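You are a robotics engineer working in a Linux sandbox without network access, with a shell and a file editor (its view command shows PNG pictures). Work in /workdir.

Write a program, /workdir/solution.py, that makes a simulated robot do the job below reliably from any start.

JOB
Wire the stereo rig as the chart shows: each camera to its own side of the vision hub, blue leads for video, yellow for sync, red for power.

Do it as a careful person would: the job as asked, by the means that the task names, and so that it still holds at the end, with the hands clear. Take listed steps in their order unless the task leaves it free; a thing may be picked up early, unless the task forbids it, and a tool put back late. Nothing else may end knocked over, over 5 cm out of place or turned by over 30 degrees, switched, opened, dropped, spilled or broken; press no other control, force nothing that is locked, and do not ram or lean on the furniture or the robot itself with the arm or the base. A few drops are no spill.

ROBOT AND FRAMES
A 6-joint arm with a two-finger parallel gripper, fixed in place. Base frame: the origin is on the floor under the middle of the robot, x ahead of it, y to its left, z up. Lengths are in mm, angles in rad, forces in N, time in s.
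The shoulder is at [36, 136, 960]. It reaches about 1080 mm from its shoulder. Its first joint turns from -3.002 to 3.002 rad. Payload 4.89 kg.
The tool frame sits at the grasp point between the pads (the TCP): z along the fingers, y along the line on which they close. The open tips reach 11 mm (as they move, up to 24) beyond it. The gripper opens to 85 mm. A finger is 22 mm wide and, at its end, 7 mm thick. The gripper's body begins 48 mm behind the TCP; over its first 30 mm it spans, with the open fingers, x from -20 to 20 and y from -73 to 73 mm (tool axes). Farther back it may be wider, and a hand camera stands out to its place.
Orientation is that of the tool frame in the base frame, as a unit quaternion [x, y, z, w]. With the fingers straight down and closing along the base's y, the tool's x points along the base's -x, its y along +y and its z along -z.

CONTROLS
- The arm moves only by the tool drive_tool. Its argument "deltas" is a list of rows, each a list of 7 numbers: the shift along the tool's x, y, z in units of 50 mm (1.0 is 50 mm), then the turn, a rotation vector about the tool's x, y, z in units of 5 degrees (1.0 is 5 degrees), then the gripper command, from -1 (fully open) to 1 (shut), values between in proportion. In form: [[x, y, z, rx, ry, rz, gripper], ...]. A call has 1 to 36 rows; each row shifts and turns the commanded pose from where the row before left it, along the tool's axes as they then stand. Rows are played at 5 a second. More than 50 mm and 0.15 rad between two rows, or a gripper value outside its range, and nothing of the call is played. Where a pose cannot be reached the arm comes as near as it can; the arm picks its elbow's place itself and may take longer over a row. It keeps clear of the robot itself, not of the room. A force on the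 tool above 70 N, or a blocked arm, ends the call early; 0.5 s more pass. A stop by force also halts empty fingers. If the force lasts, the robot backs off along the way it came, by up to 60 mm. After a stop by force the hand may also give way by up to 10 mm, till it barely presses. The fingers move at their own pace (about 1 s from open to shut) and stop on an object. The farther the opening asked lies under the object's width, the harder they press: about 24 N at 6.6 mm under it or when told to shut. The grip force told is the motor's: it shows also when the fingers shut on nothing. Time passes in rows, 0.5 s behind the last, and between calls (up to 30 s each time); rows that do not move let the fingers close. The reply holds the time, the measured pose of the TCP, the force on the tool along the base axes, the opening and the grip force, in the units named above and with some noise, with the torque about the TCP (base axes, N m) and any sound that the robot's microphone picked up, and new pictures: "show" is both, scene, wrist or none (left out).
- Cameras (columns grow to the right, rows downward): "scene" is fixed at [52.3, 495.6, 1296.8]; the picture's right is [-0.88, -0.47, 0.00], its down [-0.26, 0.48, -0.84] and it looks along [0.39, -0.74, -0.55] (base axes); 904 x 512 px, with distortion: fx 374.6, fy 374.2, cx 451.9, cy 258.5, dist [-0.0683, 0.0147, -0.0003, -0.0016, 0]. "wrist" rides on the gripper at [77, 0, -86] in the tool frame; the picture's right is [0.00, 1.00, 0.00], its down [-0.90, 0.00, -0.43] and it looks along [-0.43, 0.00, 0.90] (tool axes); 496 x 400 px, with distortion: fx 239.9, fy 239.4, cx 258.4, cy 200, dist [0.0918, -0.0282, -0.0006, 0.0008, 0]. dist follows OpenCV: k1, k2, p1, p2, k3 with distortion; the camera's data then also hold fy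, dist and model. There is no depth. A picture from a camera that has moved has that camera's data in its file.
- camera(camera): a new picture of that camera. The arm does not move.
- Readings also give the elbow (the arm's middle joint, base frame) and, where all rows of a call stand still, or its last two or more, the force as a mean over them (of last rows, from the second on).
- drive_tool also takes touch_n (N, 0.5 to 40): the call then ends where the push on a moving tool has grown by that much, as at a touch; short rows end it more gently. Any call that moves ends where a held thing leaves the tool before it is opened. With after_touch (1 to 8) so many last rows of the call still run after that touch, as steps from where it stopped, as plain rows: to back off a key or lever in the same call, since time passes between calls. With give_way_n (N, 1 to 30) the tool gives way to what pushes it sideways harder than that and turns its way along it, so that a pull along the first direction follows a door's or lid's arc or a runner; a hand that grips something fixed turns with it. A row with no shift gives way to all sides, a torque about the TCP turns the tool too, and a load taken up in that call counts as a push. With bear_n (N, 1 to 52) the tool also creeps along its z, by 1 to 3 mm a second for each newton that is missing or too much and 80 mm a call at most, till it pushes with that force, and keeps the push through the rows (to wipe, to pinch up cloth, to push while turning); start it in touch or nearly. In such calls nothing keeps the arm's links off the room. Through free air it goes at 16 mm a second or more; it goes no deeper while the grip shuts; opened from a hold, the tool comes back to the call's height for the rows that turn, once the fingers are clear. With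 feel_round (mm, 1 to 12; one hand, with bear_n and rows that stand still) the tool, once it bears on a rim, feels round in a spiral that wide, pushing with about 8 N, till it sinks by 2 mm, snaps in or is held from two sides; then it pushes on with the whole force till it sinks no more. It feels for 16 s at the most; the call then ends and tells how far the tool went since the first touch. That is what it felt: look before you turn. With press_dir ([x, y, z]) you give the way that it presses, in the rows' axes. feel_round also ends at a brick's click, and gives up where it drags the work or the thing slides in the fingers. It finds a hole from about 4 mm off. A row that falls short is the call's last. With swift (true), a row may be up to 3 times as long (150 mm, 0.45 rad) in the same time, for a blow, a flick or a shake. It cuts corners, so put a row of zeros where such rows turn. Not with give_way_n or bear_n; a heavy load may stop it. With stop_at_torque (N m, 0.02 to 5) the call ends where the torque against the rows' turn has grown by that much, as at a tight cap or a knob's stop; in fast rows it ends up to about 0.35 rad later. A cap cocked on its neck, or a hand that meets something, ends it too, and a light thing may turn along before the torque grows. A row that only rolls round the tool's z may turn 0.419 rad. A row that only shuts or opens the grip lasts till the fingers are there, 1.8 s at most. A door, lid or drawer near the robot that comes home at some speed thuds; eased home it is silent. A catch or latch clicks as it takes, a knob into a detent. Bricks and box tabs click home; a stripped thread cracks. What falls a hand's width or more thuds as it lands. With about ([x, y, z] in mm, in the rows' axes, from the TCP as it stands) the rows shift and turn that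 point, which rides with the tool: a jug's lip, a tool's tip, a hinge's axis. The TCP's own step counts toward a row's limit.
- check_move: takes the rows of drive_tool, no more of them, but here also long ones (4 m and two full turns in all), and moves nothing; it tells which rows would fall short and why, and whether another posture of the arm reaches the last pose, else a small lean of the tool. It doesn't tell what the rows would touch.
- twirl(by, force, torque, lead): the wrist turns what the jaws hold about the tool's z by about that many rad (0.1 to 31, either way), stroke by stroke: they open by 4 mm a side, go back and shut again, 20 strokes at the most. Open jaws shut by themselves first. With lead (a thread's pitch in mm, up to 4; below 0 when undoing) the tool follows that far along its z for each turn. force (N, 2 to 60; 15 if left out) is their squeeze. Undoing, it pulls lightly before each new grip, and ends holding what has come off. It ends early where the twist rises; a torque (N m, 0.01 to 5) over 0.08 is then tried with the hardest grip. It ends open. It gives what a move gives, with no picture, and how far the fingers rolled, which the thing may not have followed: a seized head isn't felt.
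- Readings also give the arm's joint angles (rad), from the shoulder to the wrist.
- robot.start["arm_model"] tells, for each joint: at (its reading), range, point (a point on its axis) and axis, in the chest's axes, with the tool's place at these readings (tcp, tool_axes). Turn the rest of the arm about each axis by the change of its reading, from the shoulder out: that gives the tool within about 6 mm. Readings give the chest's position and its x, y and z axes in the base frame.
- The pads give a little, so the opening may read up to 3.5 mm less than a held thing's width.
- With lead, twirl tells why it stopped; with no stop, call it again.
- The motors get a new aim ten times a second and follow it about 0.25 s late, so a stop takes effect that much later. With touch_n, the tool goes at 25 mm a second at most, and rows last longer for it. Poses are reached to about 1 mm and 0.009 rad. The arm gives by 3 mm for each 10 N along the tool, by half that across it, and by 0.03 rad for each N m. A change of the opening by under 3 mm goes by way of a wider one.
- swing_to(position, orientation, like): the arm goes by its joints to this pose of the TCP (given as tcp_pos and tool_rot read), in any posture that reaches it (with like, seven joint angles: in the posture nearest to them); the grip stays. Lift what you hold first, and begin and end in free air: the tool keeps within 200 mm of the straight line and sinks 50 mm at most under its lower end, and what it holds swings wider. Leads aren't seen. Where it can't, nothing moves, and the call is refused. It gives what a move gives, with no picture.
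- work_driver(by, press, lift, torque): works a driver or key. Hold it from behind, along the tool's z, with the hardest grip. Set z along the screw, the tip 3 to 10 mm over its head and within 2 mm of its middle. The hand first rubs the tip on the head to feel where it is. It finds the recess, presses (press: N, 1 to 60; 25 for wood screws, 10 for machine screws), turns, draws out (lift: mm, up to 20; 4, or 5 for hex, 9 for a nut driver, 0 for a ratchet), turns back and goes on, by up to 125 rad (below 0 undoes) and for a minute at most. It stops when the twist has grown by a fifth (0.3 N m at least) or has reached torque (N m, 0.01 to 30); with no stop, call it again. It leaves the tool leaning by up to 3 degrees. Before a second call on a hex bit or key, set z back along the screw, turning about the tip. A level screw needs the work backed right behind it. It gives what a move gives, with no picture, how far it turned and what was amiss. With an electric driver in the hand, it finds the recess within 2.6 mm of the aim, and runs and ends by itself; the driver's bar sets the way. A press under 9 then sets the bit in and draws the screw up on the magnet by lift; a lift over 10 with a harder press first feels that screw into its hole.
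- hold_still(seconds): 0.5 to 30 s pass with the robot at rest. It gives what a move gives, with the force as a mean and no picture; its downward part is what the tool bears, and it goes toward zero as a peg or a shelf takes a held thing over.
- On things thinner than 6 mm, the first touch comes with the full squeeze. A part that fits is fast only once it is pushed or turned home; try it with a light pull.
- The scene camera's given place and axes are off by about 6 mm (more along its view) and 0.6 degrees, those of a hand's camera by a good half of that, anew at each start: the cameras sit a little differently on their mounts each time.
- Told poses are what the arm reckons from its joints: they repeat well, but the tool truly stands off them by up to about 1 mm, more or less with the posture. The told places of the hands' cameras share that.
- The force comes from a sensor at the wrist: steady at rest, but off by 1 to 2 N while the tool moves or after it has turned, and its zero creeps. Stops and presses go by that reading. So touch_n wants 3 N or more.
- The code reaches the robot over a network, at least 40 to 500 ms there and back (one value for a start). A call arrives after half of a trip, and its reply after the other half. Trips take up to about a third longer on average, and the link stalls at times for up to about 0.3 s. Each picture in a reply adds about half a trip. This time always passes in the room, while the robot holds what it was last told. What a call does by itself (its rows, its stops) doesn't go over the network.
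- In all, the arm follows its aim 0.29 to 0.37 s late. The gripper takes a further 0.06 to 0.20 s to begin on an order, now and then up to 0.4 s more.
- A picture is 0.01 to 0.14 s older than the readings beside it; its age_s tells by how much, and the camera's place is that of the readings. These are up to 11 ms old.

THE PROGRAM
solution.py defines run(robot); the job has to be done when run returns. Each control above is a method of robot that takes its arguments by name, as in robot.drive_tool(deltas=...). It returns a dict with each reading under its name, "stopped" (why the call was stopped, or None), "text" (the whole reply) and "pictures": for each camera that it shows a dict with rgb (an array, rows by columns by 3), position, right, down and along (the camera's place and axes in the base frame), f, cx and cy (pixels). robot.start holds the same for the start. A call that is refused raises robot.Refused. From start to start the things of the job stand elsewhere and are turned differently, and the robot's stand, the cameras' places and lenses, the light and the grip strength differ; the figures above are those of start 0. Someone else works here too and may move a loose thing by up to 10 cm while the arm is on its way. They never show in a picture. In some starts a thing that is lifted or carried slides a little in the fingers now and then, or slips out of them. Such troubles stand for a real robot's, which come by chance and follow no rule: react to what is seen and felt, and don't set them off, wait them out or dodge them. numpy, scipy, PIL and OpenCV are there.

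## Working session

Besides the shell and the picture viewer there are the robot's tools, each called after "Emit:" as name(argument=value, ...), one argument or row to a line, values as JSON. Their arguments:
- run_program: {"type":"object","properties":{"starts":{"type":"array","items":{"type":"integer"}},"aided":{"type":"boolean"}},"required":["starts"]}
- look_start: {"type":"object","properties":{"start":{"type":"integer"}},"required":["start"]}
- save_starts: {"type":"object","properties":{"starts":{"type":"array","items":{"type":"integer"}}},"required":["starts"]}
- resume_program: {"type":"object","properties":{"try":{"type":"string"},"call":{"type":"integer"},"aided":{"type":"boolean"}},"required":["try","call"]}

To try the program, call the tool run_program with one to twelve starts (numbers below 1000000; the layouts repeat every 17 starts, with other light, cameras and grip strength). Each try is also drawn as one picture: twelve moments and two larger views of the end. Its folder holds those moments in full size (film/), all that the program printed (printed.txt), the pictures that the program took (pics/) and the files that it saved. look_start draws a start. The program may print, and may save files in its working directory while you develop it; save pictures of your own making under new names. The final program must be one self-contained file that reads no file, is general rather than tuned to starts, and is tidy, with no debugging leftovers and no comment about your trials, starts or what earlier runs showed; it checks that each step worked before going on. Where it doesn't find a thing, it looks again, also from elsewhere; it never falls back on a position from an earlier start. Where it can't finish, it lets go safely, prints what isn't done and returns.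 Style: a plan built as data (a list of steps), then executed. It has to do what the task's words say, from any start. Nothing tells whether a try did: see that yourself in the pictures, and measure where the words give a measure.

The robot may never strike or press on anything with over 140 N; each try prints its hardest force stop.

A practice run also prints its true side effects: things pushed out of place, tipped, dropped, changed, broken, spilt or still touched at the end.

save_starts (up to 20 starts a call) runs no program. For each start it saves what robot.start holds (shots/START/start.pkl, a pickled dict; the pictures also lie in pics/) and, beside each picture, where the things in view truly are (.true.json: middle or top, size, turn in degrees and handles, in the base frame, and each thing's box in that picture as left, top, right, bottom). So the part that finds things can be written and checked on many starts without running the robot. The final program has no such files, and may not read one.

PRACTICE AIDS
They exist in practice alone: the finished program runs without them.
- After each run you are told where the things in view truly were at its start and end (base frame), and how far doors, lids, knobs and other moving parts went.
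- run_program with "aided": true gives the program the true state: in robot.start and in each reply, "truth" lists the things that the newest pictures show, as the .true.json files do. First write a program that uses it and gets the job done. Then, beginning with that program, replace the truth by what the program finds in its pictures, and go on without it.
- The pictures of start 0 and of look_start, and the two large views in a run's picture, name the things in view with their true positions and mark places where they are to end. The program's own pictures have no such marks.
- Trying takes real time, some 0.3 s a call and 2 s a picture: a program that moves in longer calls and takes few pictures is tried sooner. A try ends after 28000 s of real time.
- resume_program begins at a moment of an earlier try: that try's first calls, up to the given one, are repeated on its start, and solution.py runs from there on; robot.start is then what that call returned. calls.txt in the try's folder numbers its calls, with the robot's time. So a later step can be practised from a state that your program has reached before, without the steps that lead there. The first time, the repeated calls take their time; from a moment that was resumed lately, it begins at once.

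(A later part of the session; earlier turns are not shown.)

```bash
cd /workdir; cat src/e_*.py src/f_*.py
```

```text
# ---------------------------------------------------------------- the arm

class Arm:
    """Moves the tool along poses in the base frame and takes the hand camera's pictures."""
    OPEN = 85.0

    def __init__(self, robot):
        self.robot = robot
        self.reading = robot.start
        self.aim = self.pose                     # the pose last commanded
        self.gap = self.OPEN                     # the opening last commanded
        self.heard = set()                       # the words for the sounds picked up
        self.mount = np.zeros(6)                 # how the hand camera sits, against what is told
        eye = View(robot.start["pictures"]["wrist"])
        self.eye = (eye.position - self.aim[0]) @ self.aim[1], self.aim[1].T @ eye.axes
        model = robot.start["arm_model"]
        points, axes = np.array(model["point"]), np.array(model["axis"])
        self.pivot = np.array(robot.start["chest position"]) + points[0]
        self.span = length(points[3] - points[1] - axes[1] * ((points[3] - points[1]) @ axes[1]))
        self.span += length(points[4] - points[3])
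        self.sideways = (points[5] - points[0]) @ axes[1]
        self.wrist = abs((points[6] - points[5]) @ axes[5])
        self.hand = (np.array(model["tcp"]) - points[5]) @ axes[6]

    @property
    def pose(self):
        return (np.array(self.reading["tcp_pos"], float),
                Rotation.from_quat(self.reading["tool_rot"]).as_matrix())

    @property
    def force(self):
        return np.array(self.reading["contact_force"], float)

    def reaches(self, position, axes, spare=12.0):
        """Whether the arm reaches this pose, elbow up and with the last joint inside its range."""
        centre = position - self.hand * axes[:, 2] - self.pivot
        radius = length(centre[:2])
        if radius < 290:
            return False
        hinge = heading(bearing(centre) - np.arcsin(self.sideways / radius) + np.pi / 2)
        link = np.cross(axes[:, 2], hinge)
        link /= length(link)
        stretch = length(centre - self.wrist * link - self.sideways * hinge)
        return stretch < self.span - spare and -axes[:, 0] @ link > np.cos(2.85)

    def drive(self, rows, **options):
        """Play rows of (shift in mm, turn in rad) in the tool's axes. Gives why it stopped, or None."""
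        grip = float(np.clip(1 - 2 * self.gap / self.OPEN, -1, 1))
        deltas = [[*map(float, row[:3] / 50), *map(float, np.degrees(row[3:]) / 5), grip] for row in rows]
        try:
            self.reading = self.robot.drive_tool(deltas=deltas, **options)
        except self.robot.Refused as refusal:
            raise Trouble(f"a move was refused ({refusal})") from refusal
        self.heard |= {sound for sound in ("snap", "click", "pop") if sound in str(self.reading.get("heard"))}
        position, axes = self.aim
        for row in rows:
            position, axes = position + axes @ row[:3], axes @ turn(row[3:])
        stopped = self.reading["stopped"]
        self.aim = self.pose if stopped or "bear_n" in options else (position, axes)
        return stopped

    def move(self, *poses, speed=220.0, rest=0, **options):
        """Go through the poses on straight lines, then stand for so many rows. Gives why it stopped."""
        rows = []
        position, axes = self.aim
        for goal, goal_axes in poses:
            twist = Rotation.from_matrix(axes.T @ goal_axes).as_rotvec()
            count = int(max(length(goal - position) / (speed / 5), length(twist) / 0.145)) + 1
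            rows += [np.r_[(goal - position) @ axes @ turn(twist * i / count), twist] / count for i in range(count)]
            position, axes = goal, goal_axes
        rows += [np.zeros(6)] * rest
        while len(rows) > 36:
            stopped = self.drive(rows[:30], **{key: value for key, value in options.items() if key != "show"})
            if stopped:
                return stopped
            rows = rows[30:]
        return self.drive(rows, **options)

    def travel(self, *poses, **options):
        """A move through free air, which has to arrive."""
        stopped = self.move(*poses, **options)
        (position, axes), (aimed, aimed_axes) = self.pose, self.aim
        twist = Rotation.from_matrix(aimed_axes.T @ axes).as_rotvec()
        if stopped or length(position - aimed) > 6 or length(twist) > 0.06:
            self.aim = position, axes
            raise Trouble(f"the arm did not arrive ({stopped})")
        trust = 0.3 if length(position - aimed) < 1.5 and length(twist) < 0.015 else 0.9
        self.aim = aimed + trust * (position - aimed), aimed_axes @ turn(trust * twist)

    def shift(self, vector, **options):
        return self.move((self.aim[0] + vector, self.aim[1]), **options)

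    def grip(self, gap):
        """Set the opening and give the one that was reached."""
        self.gap = gap
        self.drive([np.zeros(6)])
        return self.reading["finger_gap"]

    def route(self, position, axes, height):
        """Poses that lead to a pose by way of at least this height, turning the way the wrist can."""
        start, start_axes = self.aim
        lifted = np.r_[start[:2], max(start[2], height)]
        above = np.r_[position[:2], max(position[2], height)]
        poses = [(lifted, start_axes)] if lifted[2] > start[2] + 1 else []
        ahead = bearing((lifted + above) / 2 - self.pivot) - 0.17
        first, last = (wrap(bearing(a[:, 1]) - np.pi / 2 - ahead) for a in (start_axes, axes))
        if abs(last - first) > 2.0:
            poses.append(((lifted + above) / 2, tool_axes(ahead + (first + last) / 2, 0.2)))
        if above[2] > position[2] + 1:
            poses.append((above, axes))
        return poses + [(position, axes)]

    def look(self, *poses, rest=1, **options):
        """Travel through the poses and take a picture with the hand camera."""
        self.travel(*poses, rest=rest, show="wrist", **options)
        return self.view()

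    def view(self):
        """The hand camera's picture in the last reply, with the fingers masked."""
        view = View(self.reading["pictures"]["wrist"], self.mount)
        position, axes = self.pose
        view.hide([position + part @ axes.T for part in gripper_parts(self.reading["finger_gap"])], 1)
        view.hidden[int(0.91 * view.size[1]):] = 1
        return view

    def aimed_at(self, target, axes, distance, below=0.0):
        """The pose that shows the target at this distance, this angle below the picture's middle."""
        sight = self.eye[1] @ [0, np.sin(below), np.cos(below)]
        return target - axes @ (self.eye[0] + distance * sight), axes


# ---------------------------------------------------------------- where to take hold

TILTS = np.radians([12, 19, 26])
SKIM = 1.1                      # finger tips over the bench
NECK = BODY + 13.5              # the pads' middle, behind the plug's front, when they pinch the boot
LEAN = np.radians(26)           # the most that the hand can be rolled and still pinch a boot on the bench
SHIFT_COST = 1.8                # of a move that only rearranges a lead; a plain plugging costs nothing


@dataclass
class Grasp:
    position: np.ndarray
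    axes: np.ndarray
    gap: float
    crowding: float = 0.0           # the cost of what else the fingers may touch

    def backed_off(self, distance):
        return self.position - distance * self.axes[:, 2], self.axes


@dataclass
class Move:
    """One handling of a lead: a plug goes into a socket, or the lead is drawn aside by a shift."""
    cost: float
    lead: Lead
    spot: np.ndarray
    grasp: Grasp
    plug: Plug = None               # None where the bare cable is pinched
    socket: Socket = None
    shift: np.ndarray = None


def holding(plug, tilt, grip, gap):
    """The grasp with the pads' middle so far behind the plug's front, as deep as the bench allows."""
    axes = tool_axes(plug.yaw, tilt + plug.pitch)
    tip = plug.behind(grip) + UP * (SKIM - RADIUS + 11 * abs(np.sin(tilt + plug.pitch)))
    return Grasp(tip - finger_tip(WIDTH[plug.colour]) * axes[:, 2], axes, gap)


def pinching(plug, roll, facing=0.0):
    """The grasp of a plug by its boot, with the hand rolled about the plug's axis."""
    axes = tool_axes(plug.yaw + facing, 0.0, roll)
    return Grasp(plug.behind(NECK) - (finger_tip(8.0) - 2.7 + 1.8 * abs(roll)) * axes[:, 2], axes, 12.0)


def placing(held, goal):
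    """The tool's pose that has the held plug at the goal."""
    axes = goal.axes @ held.axes.T
    return goal.front - axes @ held.front, axes


def trailing(course, plug, shifts):
    """Middles and yaws of a plug after the start of the course that leads to it went by each shift."""
    arcs = arc_lengths(course)
    if arcs[-1] < 50:
        return plug.middle + shifts, np.full(len(shifts), plug.yaw)
    anchor = course[np.searchsorted(arcs, 35)]       # the stretch next to the fingers is stiff
    leash = max(0.92 * (arcs[-1] - 35) + BOOT + BODY / 2, length((plug.middle - anchor) * FLAT))
    middles = np.tile(plug.middle, (len(shifts), 1))
    for part in np.linspace(0, 1, 13)[1:]:
        lines = (middles - anchor - part * shifts) * FLAT
        middles -= lines * np.maximum(0, 1 - leash / length(lines))[:, None]
    kept = np.exp(-length(middles - plug.middle) / 25)[:, None]
    pointing = kept * plug.axes[:, 0] + (1 - kept) * lines / length(lines)[:, None]
    return middles, np.arctan2(pointing[:, 1], pointing[:, 0])


class Planner:
    """Chooses the next move for one survey of the bench.

    As far as it can be done, all leads go into the hub before any goes into a camera: a finished lead is a
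    closed loop, and a plug that is lifted from inside a loop winds it round the fingers.
    """

    def __init__(self, arm, survey, edge, shunned):
        self.arm, self.survey, self.rig, self.edge, self.shunned = arm, survey, survey.rig, edge, shunned

    # ---- grasps

    def fits(self, gap, *poses):
        """Whether the hand gets to all these poses without meeting a box or a seated plug."""
        points = hand_points(gap)
        return all(self.arm.reaches(position, axes) and self.rig.clearance(position + points @ axes.T).min() > 2.0
                   for position, axes in poses)

    def usable(self, grasp):
        return self.fits(grasp.gap, *(grasp.backed_off(distance) for distance in (0, 20, 45, 75)))

    def plug_grasp(self, plug, socket):
        """The least crowded grasp of the plug's body that also serves at the socket, or None."""
        clutter = self.survey.clutter(plug.middle, 50, but=plug)
        local = {name: (points - plug.front) @ frame(plug.yaw) for name, points in clutter.items()}
        own = local[plug.colour]
        local[plug.colour] = own[np.abs(own[:, 1]) > np.where(own[:, 0] < -BODY - 3, 7.0, 10.5)]
        x, y, _ = np.vstack(list(local.values())).T
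        grasps = []
        for tilt in TILTS:
            for spare, grip in ((12, 17), (7, 17), (7, 20), (7, 15)):
                grasp = holding(plug, tilt, grip, WIDTH[plug.colour] + spare)
                in_the_way = (np.abs(x + grip) < 12) & (np.abs(y) < grasp.gap / 2 + 8.5)
                grasp.crowding = 0.4 * max(in_the_way.sum() - 1, 0)
                if grasp.crowding < 3:
                    grasps.append(grasp)
        home = socket.seated_plug().moved([5, 0, 0, 0, 0, 0])
        return next((grasp for grasp in sorted(grasps, key=lambda grasp: grasp.crowding) if self.usable(grasp)
                     and self.arm.reaches(*placing(plug.seen_from(grasp.position, grasp.axes), home))), None)

    def boot_grasp(self, plug, rolls=(0.0, LEAN / 2, -LEAN / 2, LEAN, -LEAN), facings=(0.0, np.pi)):
        """A pinch of the plug's boot, or None. Upright fingers stay above the cables on the bench."""
        clutter = self.survey.clutter(plug.behind(NECK), 40, but=plug)
        for grasp in (pinching(plug, roll, facing) for roll in rolls for facing in facings):
            for name, points in clutter.items():
                x, y, _ = ((points - plug.behind(NECK)) @ frame(plug.yaw)).T
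                under_hand = -np.sign(y) * (grasp.axes[:, 2] @ plug.axes[:, 1])
                in_the_way = (np.abs(x) < 13) & (np.abs(y) < 15 + 12 * under_hand)
                in_the_way &= (np.abs(y) > 8) | (name != plug.colour)
                grasp.crowding += np.sum(in_the_way * (0.5 if name == "plugs" else 0.03 + 0.2 * (under_hand > 0.1)))
            if grasp.crowding < 3 and self.usable(grasp):
                return grasp
        return None

    def cable_grasp(self, colour, near):
        """A pinch of the cable that passes this point, or None."""
        clutter = self.survey.clutter(near, 44)
        cable = clutter[colour][length(clutter[colour] - near) < 13]
        if len(cable) < 12:
            return None
        point = cable.mean(axis=0)
        direction = bearing(np.linalg.svd(cable - point, full_matrices=False)[2][0])
        crowding = 0.0
        for name, points in clutter.items():
            x, y, _ = np.abs((points - point) @ frame(direction)).T
            crowding += np.sum((x < 14) & (y < 19) & ((y > 9) | (name != colour))) * (1.0 if name == "plugs" else 0.2)
        yaws = sorted(direction + np.radians([0, 180, 15, -15, 195, 165]),
                      key=lambda angle: abs(np.sin(angle - direction)) - 0.1 * np.cos(angle - bearing(point)))
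        for tilt in np.radians([0, 12, -12, 22]) if crowding < 9 else ():
            for yaw in yaws:
                axes = tool_axes(yaw, tilt)
                tip = np.r_[point[:2], self.rig.level + 0.3 + 11 * abs(np.sin(tilt))]
                grasp = Grasp(tip - finger_tip(10.0) * axes[:, 2], axes, 18.0, crowding)
                if self.usable(grasp):
                    return grasp
        return None

    def pinch(self, colour, spot, plug):
        return self.boot_grasp(plug) if plug else self.cable_grasp(colour, spot)

    # ---- judging places and moves

    def roominess(self, lead, middles, yaws):
        """How easy a plug of this lead would be to grip at each pose, up to 20; above zero it should work."""
        plug = Plug(lead.colour, np.array([BODY / 2, 0, 0]), np.eye(3))
        grasp = holding(plug, TILTS[0], 17, 24.0)
        frames = Rotation.from_euler("z", yaws[:, None]).as_matrix()

        def placed(points):
            return middles[:, None] + np.einsum("nij,kj->nki", frames, np.array(points, float))

        hand = grasp.position + hand_points(grasp.gap, (0.5,)) @ grasp.axes.T
        hand = hand[hand[:, 2] < 90]
        hand = hand[np.unique(np.round(hand / 12), axis=0, return_index=True)[1]]
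        pads = placed([(x, y, 0) for x in (-12, -2, 8) for y in (-16, -6, 6, 16)] + [(20, 0, 0), (-25, 0, 0)])
        wrists = placed([grasp.position - self.arm.hand * grasp.axes[:, 2]])[:, 0] - self.arm.pivot
        local = self.rig.local(middles)
        margins = [
            0.7 * (self.rig.clearance(placed(np.vstack([hand, [30, 0, 0]]))).min(axis=1) - 8),
            self.survey.free_around(lead)[self.survey.cell_of(pads)].min(axis=1) - 7,
            local[:, 0] - self.edge - 25,
            500 - np.abs(local[:, 1]),
            self.arm.span + self.arm.wrist - 10 - length(wrists),
            100 * (2.6 - np.abs(wrap(yaws - np.arctan2(wrists[:, 1], wrists[:, 0]) + 0.17))),
            *(length(middles - spot) - 10 for spot in self.shunned[lead.colour][-3:]),
            *(np.maximum(self.rig.outside_loop(link, middles) - 15, -25 if self.rig.linked(link) else 12)
              for link in LINKS if link != lead.link)]
        return np.minimum(np.min(margins, axis=0), 20)

    def awkwardness(self, lead, spot):
        """The cost of taking hold here: inside a finished loop, or where it has gone wrong before."""
        trapped = any(self.rig.linked(link) and self.rig.outside_loop(link, spot) < 5 for link in LINKS)
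        return 6.0 * trapped + 1.3 * sum(length(spot - other) < 18 for other in self.shunned[lead.colour])

    def socket_for(self, lead, plug):
        """The end nearer the hub's middle goes into the hub, the other into the camera."""
        hub, camera = self.rig.pair(lead.link)
        mate = lead.mate(plug)
        if mate.socket:
            return camera if mate.socket is hub else hub
        return camera if (plug.middle - mate.middle) @ (camera.mouth - hub.mouth) > 0 else hub

    def bunching(self, lead, plug):
        """The cost of pushing the cable towards the other, loose plug, which may tumble or end anywhere."""
        mate = lead.mate(plug)
        span = length(self.socket_for(lead, plug).seated_plug().behind(85) - mate.tail)
        return 0.0 if mate.socket else max(0.0, 200 - span) / 30

    def overlaid(self, lead, spot):
        """How much other loose leads weigh on the cable, most where it is near this spot."""
        load = 0.0
        for other in self.survey.leads:
            if other.colour == lead.colour:
                continue
            labels, count = ndimage.label(length(lead.course[:, None] - other.course).min(axis=1) < 2.0)
            for crossing in (lead.course[labels == label] for label in range(1, count + 1)):
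                cells = self.survey.cell_of(crossing)
                if (self.survey.best[other.colour][cells] - self.survey.best[lead.colour][cells]).mean() > 0.1:
                    load += 1.2 - length(crossing - spot).min() / CABLE
        return load

    def drawbacks(self, move):
        """What speaks for doing other things before this move."""
        lead, rig = move.lead, self.rig
        local, ends = rig.local(lead.course), [rig.local(plug.middle) for plug in lead.loose]
        # what lies near the boxes goes first, before other plugs stand out above it
        distance = -np.average(local[:, 0], weights=np.where(np.abs(local[:, 1]) < 280, 1.0, 0.1))
        total = distance / 100 - 2.5 * any(x > -75 and abs(y) < 320 for x, y, _ in ends)
        total += self.overlaid(lead, move.spot)
        if len(ends) == 1:
            can_wait = abs(ends[0][1]) > 280
            enclosed = sum(rig.outside_loop(lead.link, plug.middle) < 20 for plug in self.survey.plugs
                           if move.socket and plug is not move.plug)
            total += 7.0 * can_wait + 5.0 * enclosed
        elif move.socket:
            pull = (move.socket.seated_plug().behind(85) - move.plug.behind(73)) * FLAT
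            room = self.roominess(lead, *trailing(lead.course_from(move.plug), lead.mate(move.plug), pull[None]))
            total += np.clip((5 - room[0]) / 15, 0, 2) + 1.2 * (move.socket.box is not rig.hub)
        return total

    # ---- moves

    def plugging(self, lead, plug):
        socket = self.socket_for(lead, plug)
        grasp = self.plug_grasp(plug, socket) if plug in self.survey.plugs else None
        return grasp and Move(grasp.crowding + self.awkwardness(lead, plug.middle) + self.bunching(lead, plug),
                              lead, plug.middle, grasp, plug, socket)

    def shifting(self, lead):
        """The pinch and shift that should best leave a blocked plug in the clear, or None."""
        shifts = np.array([distance * heading(self.rig.hub.yaw + angle) for distance in (35, 60, 90, 125, 165)
                           for angle in np.radians(np.arange(0, 360, 22.5))])
        arcs = arc_lengths(lead.course)
        first, last = (110 if plug.socket else 22 for plug in lead.ends)
        holds = [(index, plug) for index, plug in zip((0, len(arcs) - 1), lead.ends) if plug in self.survey.plugs]
        holds += [(index, None) for index in np.searchsorted(arcs, np.arange(first, arcs[-1] - last, 14))]
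        moves = []
        for index, held in holds:
            spot = lead.course[index]
            grasp = self.pinch(lead.colour, spot, held)
            if grasp is None:
                continue
            allowed = self.rig.local(spot + shifts)[:, 0] > self.edge + 30
            rooms = {}
            for plug, course in zip(lead.ends, (lead.course[index::-1], lead.course[index:])):
                leash = arc_lengths(course)[-1]
                if plug.socket:
                    allowed &= length(spot + shifts - plug.tail) < max(0.85 * leash, length(spot - plug.tail))
                    continue
                middles, yaws = trailing(course, plug, shifts)
                slack = np.maximum(0, length(spot - plug.middle) - length(spot + shifts - middles))
                unseen = 0 if plug in self.survey.plugs else np.maximum(0, 60 - length(middles - plug.middle))
                rooms[plug] = self.roominess(lead, middles, yaws) - 0.03 * leash - 0.15 * slack - unseen
            merit = np.max([room - 8 * self.bunching(lead, plug) for plug, room in rooms.items()], axis=0)
            merit += 0.4 * np.min(list(rooms.values()), axis=0) - 0.05 * length(shifts)
            costs = SHIFT_COST + grasp.crowding + self.awkwardness(lead, spot) + (22 - merit) / 10
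            moves += [Move(cost, lead, spot, grasp, held, shift=shift)
                      for cost, shift in zip(costs[allowed], shifts[allowed])]
        for move in sorted(moves, key=lambda move: move.cost)[:200]:
            parts = np.linspace(1, 0, int(length(move.shift) / 15), endpoint=False)
            way = [(move.grasp.position + part * move.shift + 10 * UP, move.grasp.axes) for part in parts]
            if self.usable(Grasp(*way[0], move.grasp.gap)) and self.fits(move.grasp.gap, *way):
                return move
        return None

    def best_move(self, lead, shifts_so_far):
        """The move that brings this lead on best, with a cost that compares with other leads', or None."""
        moves = [move for move in (self.plugging(lead, plug) for plug in lead.loose) if move]
        best = min(moves, key=lambda move: move.cost + self.drawbacks(move), default=None)
        if best is None or best.cost > SHIFT_COST:
            other = self.shifting(lead)
            if other:
                other.cost += 0.5 * shifts_so_far
                best = other if best is None or other.cost < best.cost else best
        if best:
            best.cost += self.drawbacks(best)
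        return best

    def resting_places(self, lead, plug):
        """Clear poses on the bench to put a held plug down at, within reach of its cable, best first."""
        mate = lead.mate(plug)
        middles = self.rig.place([(x, y, RADIUS) for x in range(-220, -70, 10) for y in range(-460, 461, 10)])
        lines = middles - mate.behind(150 if mate.socket else BODY)
        yaws = np.arctan2(lines[:, 1], lines[:, 0])
        spans = length(middles - mate.tail) / CABLE
        merit = self.roominess(lead, middles, yaws) - 0.06 * length(middles - plug.middle)
        merit -= 300 * np.maximum(0, spans - 0.88) + 60 * np.maximum(0, 0.7 - spans)
        return [Plug(plug.colour, middles[index] + heading(yaws[index]) * BODY / 2, frame(yaws[index]))
                for index in np.argsort(-merit)[:40]]

    def rolling(self, lead, plug, sense):
        """A pinch of the boot, and the poses that lay the plug on its next face and bring the hand upright."""
        for lean in (sense * LEAN, -sense * LEAN):
            grasp = self.boot_grasp(plug, [lean], [0.0])
            for place in self.resting_places(lead, plug) if grasp else ():
                held = plug.seen_from(grasp.position, grasp.axes)
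                poses = [placing(held, place.moved([0, 0, height, -rolled * lean, 0, 0]))
                         for rolled, height in ((1, 90), (3.1, 60), (2.8, 9), (2.8, 3), (2.2, 2), (1.6, 1), (1, 0.5))]
                if self.fits(grasp.gap, *poses):
                    return grasp, poses
        raise Trouble("the plug lies on its side, with no room to roll it over")
```

```bash
cd /workdir; cat src/g_*.py; cat dev/wrap.py
```

```text
# ---------------------------------------------------------------- the work

class Wirer:
    """The steps of the job. Each checks its own result and raises Trouble if that is wrong."""
    # (box, yaw, tilt, angle below the picture's middle, distance): varied, so the camera's mounting shows too
    SOCKET_LOOKS = ((1, 0, 15, 22, 175), (1, -40, 25, 8, 220), (0, -40, 15, 15, 230), (0, 0, 0, 24, 190),
                    (0, 0, 55, 0, 175), (0, 40, 15, 15, 230), (2, 40, 25, 8, 220), (2, 0, 15, 22, 175))
    # the camera's place in the rig's frame, and the tool's tilt
    STATIONS = (((-225, 225, 340), 7), ((-225, -225, 340), 7))
    MORE_STATIONS = (((-235, 400, 330), 12), ((-235, 0, 280), 10), ((-235, -400, 330), 12))

    def __init__(self, robot):
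        self.robot = robot
        self.arm = Arm(robot)
        self.rig = None
        self.edge = None                # the bench's near edge, in the rig's frame
        self.views = []                 # of the bench since anything on it was last moved
        self.planner = None
        self.moves = {}                 # the best move for each link that is still open
        self.achieved = set()           # the steps that are done, apart from the links
        self.shunned = {colour: [] for colour in COLOURS}       # spots where taking hold went wrong
        self.shifts, self.rolls = Counter(), Counter()          # made so far, for each link
        self.narrow = set()             # links whose video plug felt as if it lay on its side
        self.offsets = [0.0]            # how far to the left of the measured sockets the plugs went home

    @property
    def safe_height(self):
        return (self.rig.level if self.rig else BENCH_HEIGHT) + 122

    def look_from(self, pose, **options):
        return self.arm.look(*self.arm.route(*pose, self.safe_height), **options)

    # ---- finding things

    def find_rig(self):
        height = BENCH_HEIGHT + SOCKET_HEIGHT
        guess, score = match_hub(View(self.robot.start["pictures"]["scene"]), height)
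        ahead = bearing(self.arm.pose[0])
        guesses = [guess] * (score > 0.4) + [Box("hub", 800 * heading(ahead + angle) + height * UP, ahead + angle)
                                             for angle in (0.0, -0.6, -1.2, 0.6, 1.2)]
        for _ in range(12):
            if not guesses:
                break
            guess = guesses.pop(0)
            pose = self.arm.aimed_at(guess.origin, tool_axes(guess.yaw, np.radians(30)), 330)
            view = self.look_from(pose, rest=2)
            hub, score = match_hub(view, height)
            if score < 0.55:
                continue
            cameras = [match_box(view, name, height, hub.at(offset), 100,
                                 lambda _: hub.yaw + np.radians(np.arange(-30, 31, 2)))
                       for name, offset in CAMERA_OFFSET.items()]
            if all(score > 0.6 for _, score in cameras):
                self.rig, self.views = Rig([hub] + [box for box, _ in cameras]), [view]
                return
            guesses.insert(0, Box("hub", hub.origin - 25 * heading(hub.yaw), hub.yaw))
        raise Trouble("the hub and the two cameras were not found")

    def measure_sockets(self):
        arm, rig, sightings = self.arm, self.rig, []

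        def take_in(view):
            seen = [(socket, square_pixel(view, socket)) for socket in rig.sockets]
            seen = [entry for entry in seen if entry[1] is not None]
            if seen:
                sightings.append((view, [socket for socket, _ in seen], np.array([pixel for _, pixel in seen])))
            if not sightings:
                return np.inf
            arm.mount, misfit = adjust_rig(rig.boxes, sightings)
            return misfit

        error = take_in(self.views.pop())
        for farther in (0, 30):
            for index, yaw, tilt, below, distance in self.SOCKET_LOOKS[::-1 if farther else 1]:
                box = rig.boxes[index]
                axes = tool_axes(box.yaw + np.radians(yaw), np.radians(tilt))
                pose = arm.aimed_at(box.origin, axes, distance + farther, np.radians(below))
                if arm.reaches(*pose):
                    error = take_in(arm.look(pose, rest=2))
            looks = [sum(any(socket.box is box for socket in seen) for _, seen, _ in sightings) for box in rig.boxes]
            if error < 0.4 and min(looks) >= 2 and len(sightings) >= 7:
                return
        raise Trouble("the sockets could not be measured")

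    def photograph(self, stations):
        """Add pictures of the bench, beginning with the nearer end."""
        self.arm.gap = self.arm.OPEN
        on_left = self.rig.local(self.arm.aim[0])[1] > 0
        for place, tilt in stations[::1 if on_left else -1]:
            for nearer in range(0, 200, 20):
                axes = tool_axes(self.rig.hub.yaw, np.radians(tilt + nearer / 10))
                position = self.rig.place(np.array(place) - [nearer, 0, 0]) - axes @ self.arm.eye[0]
                if self.arm.reaches(position, axes):
                    self.views.append(self.rig.mask(self.look_from((position, axes))))
                    break
        self.take_stock()

    def take_stock(self):
        """Work out from the pictures so far what lies where, and which lead serves which side."""
        if self.edge is None:
            self.edge = bench_edge(self.rig, self.views)
        survey = Survey(self.rig, self.views)
        for lead in survey.leads:
            lead.side = next((plug.socket.side for plug in lead.ends if plug.socket), None)
        claims = [(sign * self.rig.local(lead.course)[:, 1].mean(), lead, side)
                  for lead in survey.leads for sign, side in zip((1, -1), SIDES)]
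        free = [link for link in LINKS if not any(socket.filled for socket in self.rig.pair(link))]
        for _, lead, side in sorted(claims, key=lambda claim: -claim[0]):
            if lead.side is None and (side, lead.colour) in free:
                lead.side = side
                free.remove(lead.link)
        self.planner = Planner(self.arm, survey, self.edge, self.shunned)

    def next_link(self, links):
        """Which of these (side, colour) links to work on now. Looks from more places if a plug is missing."""
        def all_found():
            survey = self.planner.survey
            return set(links) <= {lead.link for lead in survey.leads if set(lead.loose) <= set(survey.plugs)}

        if "pop" in self.arm.heard:
            self.check_sockets()
        if not self.views:
            self.photograph(self.STATIONS)
        if not all_found() and len(self.views) < 5:
            self.photograph(self.MORE_STATIONS)
        moves = [self.planner.best_move(lead, self.shifts[lead.link])
                 for lead in self.planner.survey.leads if lead.link in links]
        self.moves = {move.lead.link: move for move in moves if move}
        if not self.moves:
            self.check_sockets()
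            raise Trouble("no lead was found that could be taken hold of")
        return min(self.moves, key=lambda link: self.moves[link].cost)

    def close_look(self, grasp):
        """A picture along the way the fingers will go, which is added to the survey."""
        position, axes = grasp.backed_off(95)
        spots = [position - ahead * axes[:, 0] for ahead in (77, 55, 30, 0)]
        position = next((spot for spot in spots if self.arm.reaches(spot, axes, 4.0)), spots[-1])
        self.arm.gap = grasp.gap
        view = self.rig.mask(self.look_from((position, axes), rest=2))
        self.views.append(view)
        self.take_stock()
        return view

    def find_again(self, plug, view):
        """The plug as this newest picture shows it."""
        found = min((other for other in self.planner.survey.plugs if other.colour == plug.colour),
                    key=lambda other: length(other.middle - plug.middle), default=plug)
        fitted, off = fit_plug(found, [view], [3, 3, 0, 0, 0, 0.1])
        if off > 0.2 or length(fitted.middle - plug.middle) > 20:
            self.views = []
            raise Trouble("the plug is no longer where it was seen")
        found.front, found.axes = fitted.front, fitted.axes
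        return found

    # ---- handling

    def take(self, grasp, narrowest, widest):
        """Come down to the grasp and shut the fingers, which have to stop between these openings."""
        self.views = []
        self.arm.move(grasp.backed_off(0), speed=18.0, touch_n=5.0)
        if (grasp.position - self.arm.pose[0]) @ grasp.axes[:, 2] > 2.2:
            raise Trouble("a finger came down on something")
        if not narrowest < self.arm.grip(0.0) < widest:
            raise Trouble("the fingers did not close on the right thing")

    def carry(self, *poses, **options):
        """Move with a lead in the fingers, gently enough not to pull a seated plug out."""
        if self.arm.move(*poses, speed=100.0, touch_n=15.0, **options):
            raise Trouble("the lead caught on something")

    def let_go(self):
        """Open a little and draw the fingers out, up to a safe height."""
        arm = self.arm
        if arm.gap == 0:
            arm.grip(max(arm.reading["finger_gap"] + 7.5, 16.0))
        position, axes = arm.aim = arm.pose
        if position[2] > self.safe_height - 2:
            return
        out = position - 25 * axes[:, 2]
        for limit in (9.0, 9.0, 12.0, 15.0, 18.0):
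            if not arm.move((out, axes), (np.r_[out[:2], max(out[2], self.safe_height)], axes), touch_n=limit):
                return
            pull = arm.force @ self.rig.hub.axes         # a cable holds the fingers: give it slack
            out = arm.pose[0] + self.rig.hub.axes @ [-6, 14 * np.sign(pull[1]), 0]
        raise Trouble("the hand is caught in a lead")

    def put_down(self, held, lead, plug):
        """Lay what the fingers still hold on a clear spot, or where the cable ends the way there."""
        arm = self.arm
        if arm.reading["finger_gap"] < 2.0:
            return
        poses = [placing(held, place) for place in self.planner.resting_places(lead, plug)]
        position, axes = next((pose for pose in poses if self.planner.fits(24.0, pose)), placing(held, plug))
        arm.move(*arm.route(position + 16 * UP, axes, position[2] + 60), speed=100.0, touch_n=15.0)
        arm.shift((position[2] - arm.aim[0][2]) * UP, speed=15.0, touch_n=4.0)

    def pick(self, plug, socket, above):
        """Grip the plug by its body. Gives its pose in the tool frame."""
        arm = self.arm
        grasp = self.planner.plug_grasp(plug, socket)
        if grasp is None:
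            raise Trouble("seen from close by, the plug is not clear")
        held = plug.seen_from(grasp.position, grasp.axes)
        self.views, arm.gap = [], grasp.gap
        views = [above, self.rig.mask(arm.look(grasp.backed_off(95), grasp.backed_off(22), rest=2))]
        fitted, off = fit_plug(plug, views, [3, 3, 3, 0, 0.1, 0.1])
        if fitted.middle[2] < plug.middle[2] + 2.5 and abs(fitted.pitch + 0.02) < 0.08:     # it lies on the bench alone
            fitted, off = fit_plug(plug, views, [3, 3, 0, 0, 0, 0.1])
        if off > 0.15 or length((fitted.middle - plug.middle)[:2]) > 6:
            raise Trouble("the plug is no longer where it was seen")
        self.take(Grasp(*placing(held, Plug(plug.colour, fitted.front, frame(fitted.yaw, fitted.pitch))), grasp.gap),
                  2 * RADIUS - 1.5, WIDTH[plug.colour] + 1.6)
        held.front = fitted.seen_from(*arm.pose).front * [1, 0, 1]
        return held

    def has_slid(self, held, view):
        """Whether the picture shows the plug elsewhere in the fingers than it was gripped."""
        view.hidden[:] = 0
        view.hide([box.corners() for box in self.rig.boxes], 0)
        expected = held.carried_by(*self.arm.pose)
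        seen, _ = fit_plug(expected, [view], [0, 2, 3, 0, 0.1, 0])
        return False

    def offering(self, held, socket, distance):
        """The tool's pose that has the held plug in line with the socket, its front so far from the panel."""
        return placing(held, socket.seated_plug().moved([-distance, np.median(self.offsets[-5:]), 0, 0, 0, 0]))

    def standoff(self, held, socket):
        """How far the held plug's front is from the panel."""
        return (socket.mouth - held.carried_by(*self.arm.pose).front) @ socket.box.axes[:, 0]

    def enter(self, held, socket):
        """Bring the pin into the socket, feeling round for the hole if it lands on the rim."""
        arm, pin = self.arm, PIN[held.colour]
        self.carry(self.offering(held, socket, pin + 4.0))
        arm.move(self.offering(held, socket, pin - 6.0), speed=9.0, touch_n=6.0)
        if self.standoff(held, socket) > pin - 3.2:
            arm.drive([np.zeros(6)] * 3, bear_n=12.0, feel_round=4.0, about=held.front.tolist(),
                      press_dir=held.axes[:, 0].tolist())
        if self.standoff(held, socket) > pin - 3.2:
            raise Trouble(f"the pin did not enter {socket}")

    def push_home(self, held, socket):
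        """Push the plug in all the way. It has to click or, failing that, to withstand a light pull."""
        arm, inward = self.arm, socket.box.axes[:, 0]

        def clicked():
            return bool(arm.heard & {"snap", "click"})

        def push():
            unloaded = arm.force @ inward
            for beyond in (2.5, 4.0, 5.5, 7.0):
                lag = (arm.aim[0] - arm.pose[0]) @ inward
                arm.shift(inward * max(self.standoff(held, socket) + beyond - lag, 1.0), speed=12.0, touch_n=22.0)
                if unloaded - arm.force @ inward > (12.0 if clicked() else 22.0):
                    break

        push()
        if not clicked():
            arm.move(arm.pose)
            if not arm.shift(-20 * inward, speed=10.0, touch_n=15.0) or self.standoff(held, socket) > 4:
                raise Trouble(f"the plug did not click into {socket}")
            arm.move(arm.pose)
            push()
        socket.filled = True

    def plug_in(self, move):
        arm, lead, socket = self.arm, move.lead, move.socket
        above = self.close_look(move.grasp)
        plug = self.find_again(move.plug, above)
        if plug.colour == "blue" and (lead.link in self.narrow or lies_on_side(plug, above)):
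            self.narrow.discard(lead.link)
            self.rolls[lead.link] += 1
            if self.rolls[lead.link] % 3:       # the third time it is tried as it lies, in case the look deceives
                self.roll_over(lead, plug)
                return
        held = self.pick(plug, socket, above)
        width = arm.reading["finger_gap"]
        position, axes = self.offering(held, socket, 50.0)
        try:
            self.carry(*arm.route(position, axes, position[2] + 26), rest=1, show="wrist")
            if arm.reading["finger_gap"] < width - 1.5 or self.has_slid(held, arm.view()):
                raise Trouble("the plug slipped in the fingers")
            arm.heard -= {"snap", "click"}
            self.enter(held, socket)
            self.push_home(held, socket)
        except Trouble:
            if self.standoff(held, socket) < 30:
                if width < WIDTH[plug.colour] - 0.45:
                    self.narrow.add(lead.link)
                arm.shift(-40 * socket.box.axes[:, 0], touch_n=30.0)
            self.put_down(held, lead, plug)
            raise
        self.offsets.append((held.carried_by(*arm.pose).front - socket.mouth) @ socket.box.axes[:, 1])

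    def roll_over(self, lead, plug):
        """Lay a video plug on its next face. The cable is lifted, so that it doesn't twist the plug back."""
        arm = self.arm
        grasp, poses = self.planner.rolling(lead, plug, (-1) ** self.rolls[lead.link])
        arm.gap = grasp.gap
        arm.travel(grasp.backed_off(95), grasp.backed_off(20))
        self.take(grasp, 6.0, 10.0)
        arm.travel(*arm.route(*poses[0], poses[0][0][2]), *poses[1:3], speed=100.0)
        arm.move(poses[3], speed=15.0, touch_n=4.0)
        arm.grip(11.0)
        arm.travel(*poses[4:], speed=30.0)

    def draw_aside(self, move):
        """Pinch the lead by a boot or by its cable and shift it, so that a plug comes clear."""
        arm = self.arm
        view = self.close_look(move.grasp)
        grasp = self.planner.pinch(move.lead.colour, move.spot, move.plug and self.find_again(move.plug, view))
        if grasp is None:
            if not len(self.planner.survey.clutter(move.spot, 14)[move.lead.colour]):
                self.views = []
            raise Trouble("seen from close by, the lead cannot be pinched there")
        self.shifts[move.lead.link] += 1
        arm.gap = grasp.gap
        arm.travel(*arm.route(*grasp.backed_off(85), 0.0), grasp.backed_off(20))
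        self.take(grasp, *((3.0, 10.0) if move.plug else (1.0, 6.5 if grasp.crowding < 2 else 11.0)))
        position, axes = arm.aim
        self.carry((position + 14 * UP, axes), (position + move.shift + 14 * UP, axes))
        arm.move((position + move.shift + (1 if move.plug else 4) * UP, axes), touch_n=4.0)
        arm.grip(grasp.gap)

    def connect(self, side, colour):
        """Make the next move towards having this lead in the hub and in its camera."""
        move = self.moves[side, colour]
        self.achieved -= {"inspect", "stand_clear"}
        try:
            (self.plug_in if move.socket else self.draw_aside)(move)
        except Trouble:
            self.shunned[colour].append(move.spot)
            raise
        finally:
            self.let_go()

    # ---- checking

    def plugs_in(self, box):
        """For each socket of the box, the plug that is seen in it; those without one are looked at again."""
        sockets, found = [socket for socket in self.rig.sockets if socket.box is box], {}
        self.arm.gap = self.arm.OPEN
        for aside in (0, 45, -45):
            poses = [self.arm.aimed_at(box.at(aside), tool_axes(box.yaw, tilt), 195, 0.2) for tilt in (0.0, 0.15, 0.3)]
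            view = self.look_from(next((pose for pose in poses if self.arm.reaches(*pose)), poses[-1]), rest=2)
            found.update((socket, plug_in_socket(view, socket)) for socket in sockets if not found.get(socket))
            if all(found[socket] or not socket.filled for socket in sockets):
                break
        return found

    def check_sockets(self):
        """See which sockets hold a plug, and push home any that stands out."""
        arm, self.views = self.arm, []
        arm.heard.clear()
        for box in sorted(self.rig.boxes, key=lambda box: length(box.origin - arm.aim[0])):
            for socket, plug in self.plugs_in(box).items():
                socket.filled &= plug is not None and length(plug.front - socket.mouth) < 2.5
                if plug and not socket.filled:
                    self.press_in(plug, socket)

    def press_in(self, plug, socket):
        arm, grasp = self.arm, holding(plug, TILTS[0], 17, WIDTH[plug.colour] + 8)
        arm.gap = grasp.gap
        try:
            arm.travel(*arm.route(*grasp.backed_off(60), self.safe_height), grasp.backed_off(22))
            self.take(grasp, 2 * RADIUS - 1.5, WIDTH[plug.colour] + 1.6)
            arm.heard -= {"snap", "click"}
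            self.push_home(plug.seen_from(*arm.pose), socket)
        finally:
            self.let_go()

    def inspect(self):
        self.check_sockets()
        empty = [str(socket) for socket in self.rig.sockets if not socket.filled]
        if empty:
            raise Trouble("no plug is seen in " + " or ".join(empty))

    def stand_clear(self):
        self.let_go()
        if self.rig:
            self.arm.travel(*self.arm.route(self.rig.place([-250, 0, 250]), tool_axes(self.rig.hub.yaw),
                                            self.safe_height))

    def has_done(self, step):
        if step.link:
            return self.rig is not None and self.rig.linked(step.link)
        return step.action in self.achieved


# ---------------------------------------------------------------- the plan

MOST_TURNS, MOST_SETBACKS_IN_A_ROW = 70, 9


@dataclass(frozen=True)
class Step:
    name: str
    action: str                     # a method of Wirer
    link: tuple = ()                # (side, colour), for the steps that connect a lead


def build_plan():
    return [Step("find the rig", "find_rig"),
            Step("measure the sockets", "measure_sockets"),
            *(Step(f"connect the {side} camera's {colour} lead", "connect", (side, colour)) for side, colour in LINKS),
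            Step("check the plugs", "inspect"),
            Step("stand clear", "stand_clear")]


def execute(plan, wirer):
    """Work on the first step that isn't done till none is left. The leads' steps take turns, move by move."""
    setbacks = 0
    for _ in range(MOST_TURNS):
        waiting = [step for step in plan if not wirer.has_done(step)]
        if not waiting or setbacks >= MOST_SETBACKS_IN_A_ROW:
            return
        step = waiting[0]
        try:
            if step.link:
                choice = {other.link: other for other in waiting if other.link}
                step = choice[wirer.next_link(list(choice))]
            getattr(wirer, step.action)(*step.link)
            wirer.achieved.add(step.action)
            setbacks = 0
        except Trouble as trouble:
            print(f"Setback ({step.name}): {trouble}.")
            setbacks += 1


def run(robot):
    plan, wirer = build_plan(), Wirer(robot)
    execute(plan, wirer)
    if not wirer.has_done(plan[-1]):
        execute(plan[-1:], wirer)
    undone = [step.name for step in plan if not wirer.has_done(step)]
    print("Not done: " + "; ".join(undone) + "." if undone else "All six leads are plugged in.")


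# ---- development logging
import pickle, time, traceback
_L=[]; _EV=[]; _CALLS=[]; _W=[]
def _log(*a):
    _L.append(f"[{len(_CALLS)} {_W[0].arm.reading['t'] if _W else 0:.0f}s] "+' '.join(str(x) for x in a))
def _pl(w,p): return f"{p.colour[0]}{w.rig.local(p.middle).round().astype(int).tolist()}@{np.degrees(wrap(p.yaw-w.rig.hub.yaw)):.0f}"
def _wrap(cls,name,before=None,after=None,failed=None):
    f=getattr(cls,name)
    def g(s,*a,**k):
        if before: before(s,*a,**k)
        try: r=f(s,*a,**k)
        except Trouble as t:
            if failed: failed(s,*a,**k)
            if not getattr(t,'seen',0): t.seen=1; _log('  TROUBLE',name,t,'gap',s.arm.reading['finger_gap'])
            raise
        if after: after(s,r,*a,**k)
        return r
    setattr(cls,name,g)
_fit=fit_plug
def fit_plug(plug,views,spread,*a,**k):
    r=_fit(plug,views,spread,*a,**k)
    if len(views)==2 and _W and spread[2]: _log('  fit2',((r[0].middle-plug.middle)@plug.axes).round(1),'pitch %.1f yaw %.1f off %.2f'%(np.degrees(r[0].axes[2,0]),np.degrees(wrap(r[0].yaw-plug.yaw)),r[1]))
    return r
_look=Arm.look
def _lk(s,*a,**k):
    v=_look(s,*a,**k); v.call=len(_CALLS)-1; return v
Arm.look=_lk
def _stock(w,r):
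    sv=w.planner.survey
    _EV.append(('survey',len(_CALLS),[v.call for v in w.views],[s.filled for s in w.rig.sockets]))
    n=12-sum(s.filled for s in w.rig.sockets)
    if len(sv.plugs)!=n or len(sv.leads)!=sum(not w.rig.linked(l) for l in LINKS) or any(p not in sv.plugs for l in sv.leads for p in l.loose): _log('  survey views',len(w.views),'plugs',len(sv.plugs),'of',n,'leads',[(l.side,l.colour) for l in sv.leads])
_wrap(Wirer,'take_stock',after=_stock)
_wrap(Wirer,'measure_sockets',after=lambda w,r:(_log('rig',w.rig.hub.origin.round(1),w.arm.mount.round(3)),_EV.append(('rig',w.arm.mount,[(b.name,b.origin,b.yaw) for b in w.rig.boxes]))))
def _mv(w,m):
    if m.socket: return 'PLUG %.1f %s -> %s tilt %.0f gap %.0f mate %s'%(m.cost,_pl(w,m.plug),m.socket,np.degrees(np.arccos(-m.grasp.axes[2,2])),m.grasp.gap,_pl(w,m.lead.mate(m.plug)))
    return 'SHIFT %.1f %s %s at %s by %s lean %.0f %s'%(m.cost,m.lead.side,'boot' if m.plug else 'cable',w.rig.local(m.spot)[:2].round(),(m.shift@w.rig.hub.axes)[:2].round(),np.degrees(np.arccos(min(1,-m.grasp.axes[2,2]))),' '.join(_pl(w,p) for p in m.lead.ends))
_wrap(Wirer,'connect',before=lambda w,s,c:_log(_mv(w,w.moves[s,c])))
_wrap(Wirer,'put_down',before=lambda w,*a:_log('  PUT DOWN'))
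_wrap(Wirer,'roll_over',before=lambda w,*a:_log('  ROLL'))
_wrap(Wirer,'press_in',before=lambda w,p,s:_log('  PRESS',s))
_wrap(Wirer,'plugs_in',after=lambda w,r,b:_log('  seen',b.name,[p and round(float(length(p.front-s.mouth)),1) for s,p in r.items()]))
_wrap(Wirer,'pick',after=lambda w,r,*a:_EV.append(('pick',len(_CALLS)-1,r.colour,r.front,r.axes)))
def _held(w,r,h,v):
    _EV.append(('held',len(_CALLS)-1,h.colour,h.front,h.axes))
    e=h.carried_by(*w.arm.pose); f,off=_fit(e,[v],[0,2,3,0,.1,0])
    _log('  held',r,((f.front-e.front)@e.axes)[1:].round(1),((f.behind(BODY)-e.behind(BODY))@e.axes)[2].round(1),'off %.2f'%off,'F',w.arm.force,'gap',w.arm.reading['finger_gap'])
_wrap(Wirer,'has_slid',after=_held)
_I=[0]
def _ins(w,h,s):
    o=''
    for k,kw,rd in _CALLS[_I[0]+1:]:
        p=h.carried_by(np.array(rd['tcp_pos']),Rotation.from_quat(rd['tool_rot']).as_matrix())
        o+=f" {'FEEL' if 'feel_round' in kw else ''}{((p.front-s.mouth)@s.box.axes).round(1).tolist()}{'!' if rd['stopped'] else ''}F{np.array(rd['contact_force'])@s.box.axes[:,0]:.0f}{rd.get('heard','')}"
    _log('  insert',o[-400:])
_wrap(Wirer,'enter',before=lambda w,*a:_I.__setitem__(0,len(_CALLS)),failed=_ins)
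_wrap(Wirer,'push_home',after=lambda w,r,h,s:_ins(w,h,s),failed=_ins)
for _n in ('let_go','inspect','next_link','carry','take','find_rig','stand_clear'): _wrap(Wirer,_n)
_init=Wirer.__init__
def _in(s,r): _init(s,r); _W.append(s)
Wirer.__init__=_in
class _Robot:
    def __init__(s,r): s.r=r; s.start=r.start; s.Refused=r.Refused
    def __getattr__(s,n):
        def f(**k):
            r=getattr(s.r,n)(**k); _CALLS.append((n,k,r))
            if r.get('heard') and r['heard']!='snap': _log('  heard',r['heard'])
            if r['stopped'] and 'as was asked' not in r['stopped'] and 'it sank' not in r['stopped']: _log('  stop',r['stopped'][:130])
            return r
        return f
_run=run
def run(robot):
    t=time.process_time()
    try: _run(_Robot(robot))
    except Exception: _log(traceback.format_exc()); print(traceback.format_exc()[-600:])
    _log('cpu',round(time.process_time()-t),'filled',sum(s.filled for s in _W[0].rig.sockets))
    open('log.txt','w').write('\n'.join(_L)+'\n'); pickle.dump((robot.start,_CALLS,_EV),open('log.pkl','wb'))
```

View /workdir/start0/pics/000_scene.png

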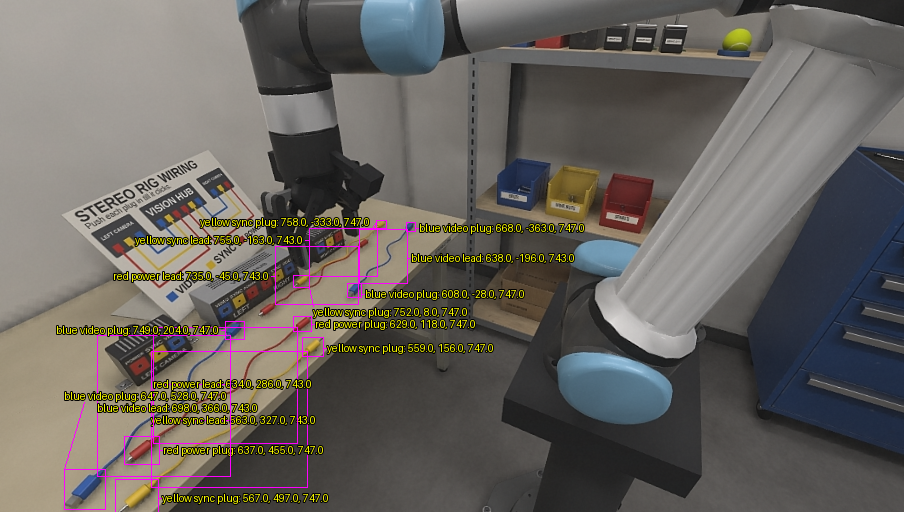

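```bash
cd /workdir; cat dev/sub.py dev/lib.py dev/l.sh dev/c.py dev/sv.py dev/t22.py dev/t23.py; ls runs; nproc
```

```text
import glob
def sub(a,b):
    hits=[f for f in glob.glob('/workdir/src/*.py') if a in open(f).read()]
    assert len(hits)==1 and open(hits[0]).read().count(a)==1,(hits,a)
    s=open(hits[0]).read(); open(hits[0],'w').write(s.replace(a,b))
def between(a,z,b):
    hits=[f for f in glob.glob('/workdir/src/*.py') if a in open(f).read()]
    assert len(hits)==1 and open(hits[0]).read().count(a)==1,(hits,a)
    s=open(hits[0]).read(); i=s.index(a); j=s.index(z,i+len(a)) if z else len(s); open(hits[0],'w').write(s[:i]+b+s[j:])
import pickle,json,glob,time,sys
for f in sorted(glob.glob('/workdir/src/*.py')): exec(compile(open(f).read(),f,'exec'))
sys.path.insert(0,'/workdir/dev')
from m import mont
def things(r):
    t=r.get('truth',[]); return t['things'] if isinstance(t,dict) else t
def true_plugs(T):
    out=[]
    for t in T:
        if 'plug' in t['name']:
            c=t['name'].split()[0]; y=np.radians(t['yaw']+90)
            out.append(Plug(c,np.array(t['centre'])+heading(y)*((38-PIN[c])/2),frame(y)))
    return out
def draw(sv,views,sc=2):
    im=np.zeros(sv.zone.shape+(3,),np.float32); best=np.full(sv.zone.shape,np.inf)
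    cells=cv2.resize(sv.cells,None,fx=sc,fy=sc);im=np.zeros(cells.shape,np.float32); best=np.full(cells.shape[:2],np.inf)
    for v in views:
        rd=v.sampler(cells); s=cells-v.position; sl=length(s[...,:2])/-s[...,2]-s[...,2]/400+10*(rd(v.hidden,1.)>.5)+100*(rd(v.hidden*0,1.)>0); b=sl<best; best[b]=sl[b]; im[b]=rd(v.rgb)[b]
    im=np.ascontiguousarray(np.clip(im[::-1,::-1,::-1],0,255).astype(np.uint8)); H,W=im.shape[:2]
    def px(p):
        l=sv.rig.local(p); return (int(W-1-(l[1]+660+1)/2*sc),int(H-1-(l[0]+430+1)/2*sc))
    for p in sv.plugs: cv2.arrowedLine(im,px(p.behind(30)),px(p.behind(-15)),(0,0,0),1)
    for l in sv.leads:
        for q in l.course[::5]: cv2.circle(im,px(q),sc//2,(255,255,255) if l.colour!='yellow' else (0,0,0),-1)
    return im,px
#!/bin/bash
# brief log: only moves and what is unusual
grep -v -e 'survey views [356]' -e 'fit2' -e '  held False' $1/log.txt | awk '!/  insert / || /FEEL/ || !/snap/' | sed -e "s/the //g; s/ socket//; s/, /,/g; s/ tilt 12 gap 2[78]//" | cut -c1-${2:-170}
# python3 dev/c.py run from to [scale cols]: list calls and montage their pictures
exec(open('/workdir/dev/lib.py').read())
st,C,EV=pickle.load(open(sys.argv[1]+'/log.pkl','rb'))
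e=[e for e in EV if e[0]=='rig'][0]; rig=Rig([Box(*b) for b in e[2]])
ims=[]
sel=[i for part in sys.argv[2].split(',') for i in (range(int(part.split('-')[0]),int(part.split('-')[-1])+1))]
for i in sel:
    if i>=len(C): break
    n,k,r=C[i]; R=Rotation.from_quat(r['tool_rot']).as_matrix()
    if len(sys.argv)<6: print(i,r['t'],len(k.get('deltas',[])),rig.local(np.array(r['tcp_pos'])).round(1).tolist(),'yaw %.0f'%np.degrees(wrap(bearing(R[:,1])-np.pi/2-rig.hub.yaw)),'F',(np.array(r['contact_force'])@rig.hub.axes).round(1).tolist(),'gap',r['finger_gap'],r.get('heard',''),(r['stopped'] or '')[:60])
    for p in r.get('pictures',{}).values():
        im=np.ascontiguousarray(np.asarray(p['rgb'])[::-1,::-1,::-1]); cv2.putText(im,str(i),(4,20),0,.7,(255,255,255),2); ims.append(im)
if ims: mont(ims,int(sys.argv[4]) if len(sys.argv)>4 else 3,'/workdir/dev/o.png',float(sys.argv[3]) if len(sys.argv)>3 else 1)
# python3 dev/sv.py run [from-to survey numbers] [scale] [cols]: bench maps of a run
exec(open('/workdir/dev/lib.py').read())
def load(run):
    st,C,EV=pickle.load(open(run+'/log.pkl','rb'))
    e=[e for e in EV if e[0]=='rig'][0]
    class R: start=st
    w=Wirer(R); w.arm.mount=e[1]; w.rig=Rig([Box(*b) for b in e[2]])
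    return w,C,[e for e in EV if e[0]=='survey']
def view_of(w,C,i):
    r=C[i][2]; v=View(r['pictures']['wrist'],w.arm.mount); pos=np.array(r['tcp_pos']); R=Rotation.from_quat(r['tool_rot']).as_matrix()
    v.hide([pos+p@R.T for p in gripper_parts(r['finger_gap'])],1); v.hidden[int(.91*v.size[1]):]=1; v.call=i; return v
def restore(w,C,e):
    for s,f in zip(w.rig.sockets,e[3]): s.filled=f
    w.views=[w.rig.mask(view_of(w,C,i)) for i in e[2]]; w.take_stock(); return w.planner.survey
if __name__=='__main__':
    w,C,S=load(sys.argv[1]); first={}
    for e in S: first.setdefault(e[2][0],e)
    S=list(first.values())
    if len(sys.argv)>2: a,b=map(int,sys.argv[2].split('-')); S=[e for e in S if a<=e[1]<=b]
    sc=int(sys.argv[3]) if len(sys.argv)>3 else 1; ims=[]
    for e in S:
        sv=restore(w,C,e); im,px=draw(sv,w.views,sc); im=np.ascontiguousarray(im[45*sc:215*sc,40*sc:-40*sc]); cv2.putText(im,str(e[1]),(4,20),0,.7,(255,255,255),2); ims.append(im)
    mont(ims,int(sys.argv[4]) if len(sys.argv)>4 else 3,'/workdir/dev/o.png')
__name__='x'; exec(open('/workdir/dev/sv.py').read()); exec(open('/workdir/dev/wrap.py').read())
for r in sorted(glob.glob('runs/00[789]_*'),key=lambda r:int(r.split('start')[1])):
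    w,C,S=load(r); t=time.time(); sv=restore(w,C,S[0]); t1=time.time()
    M=[w.planner.best_move(l,0) for l in sv.leads]; print(r,'%.1f %.1f'%(t1-t,time.time()-t1))
    for m in sorted(filter(None,M),key=lambda m:m.cost): print('  ',_mv(w,m).replace('the ','').replace(' socket','').replace(', ',',').replace(' tilt 12',''))
__name__='x'; exec(open('/workdir/dev/sv.py').read())
w,C,S=load('runs/015_start4'); ims=[]
for i in (209,372):
    v=view_of(w,C,i); box=min(w.rig.boxes,key=lambda b:length(b.origin-v.position))
    for s in w.rig.sockets:
        if s.box is box:
            plug_in_socket(v,s)
            print(s,[(((s.mouth-f.front)@f.axes).round(1)[:2].tolist(),round(o,2)) for f,o in [fit_plug(s.seated_plug().moved([-o,0,0,0,0,0]),[v],[4,1,0,0,0,0]) for o in (0,5,10)]])
    ims+=[v.rgb[::-1,::-1,::-1].astype(np.uint8),(np.dstack([v.soft[c] for c in COLOURS])*200+55*v.hidden[...,None]).astype(np.uint8)[::-1,::-1]]
mont([cv2.resize(np.ascontiguousarray(i[90:260,150:330]),None,fx=2,fy=2) for i in ims],4,'dev/o.png')
002_start0
003_start0
004_start0
004_start17
006_start0
006_start1
006_start16
006_start26
006_start5
006_start7
007_start0
008_start1
008_start16
008_start9
009_start2
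009_start3
009_start4
009_start5
009_start6
009_start7
010_start4
011_start4
012_start4
013_start4
014_start4
015_start16
015_start4
015_start9
2
```

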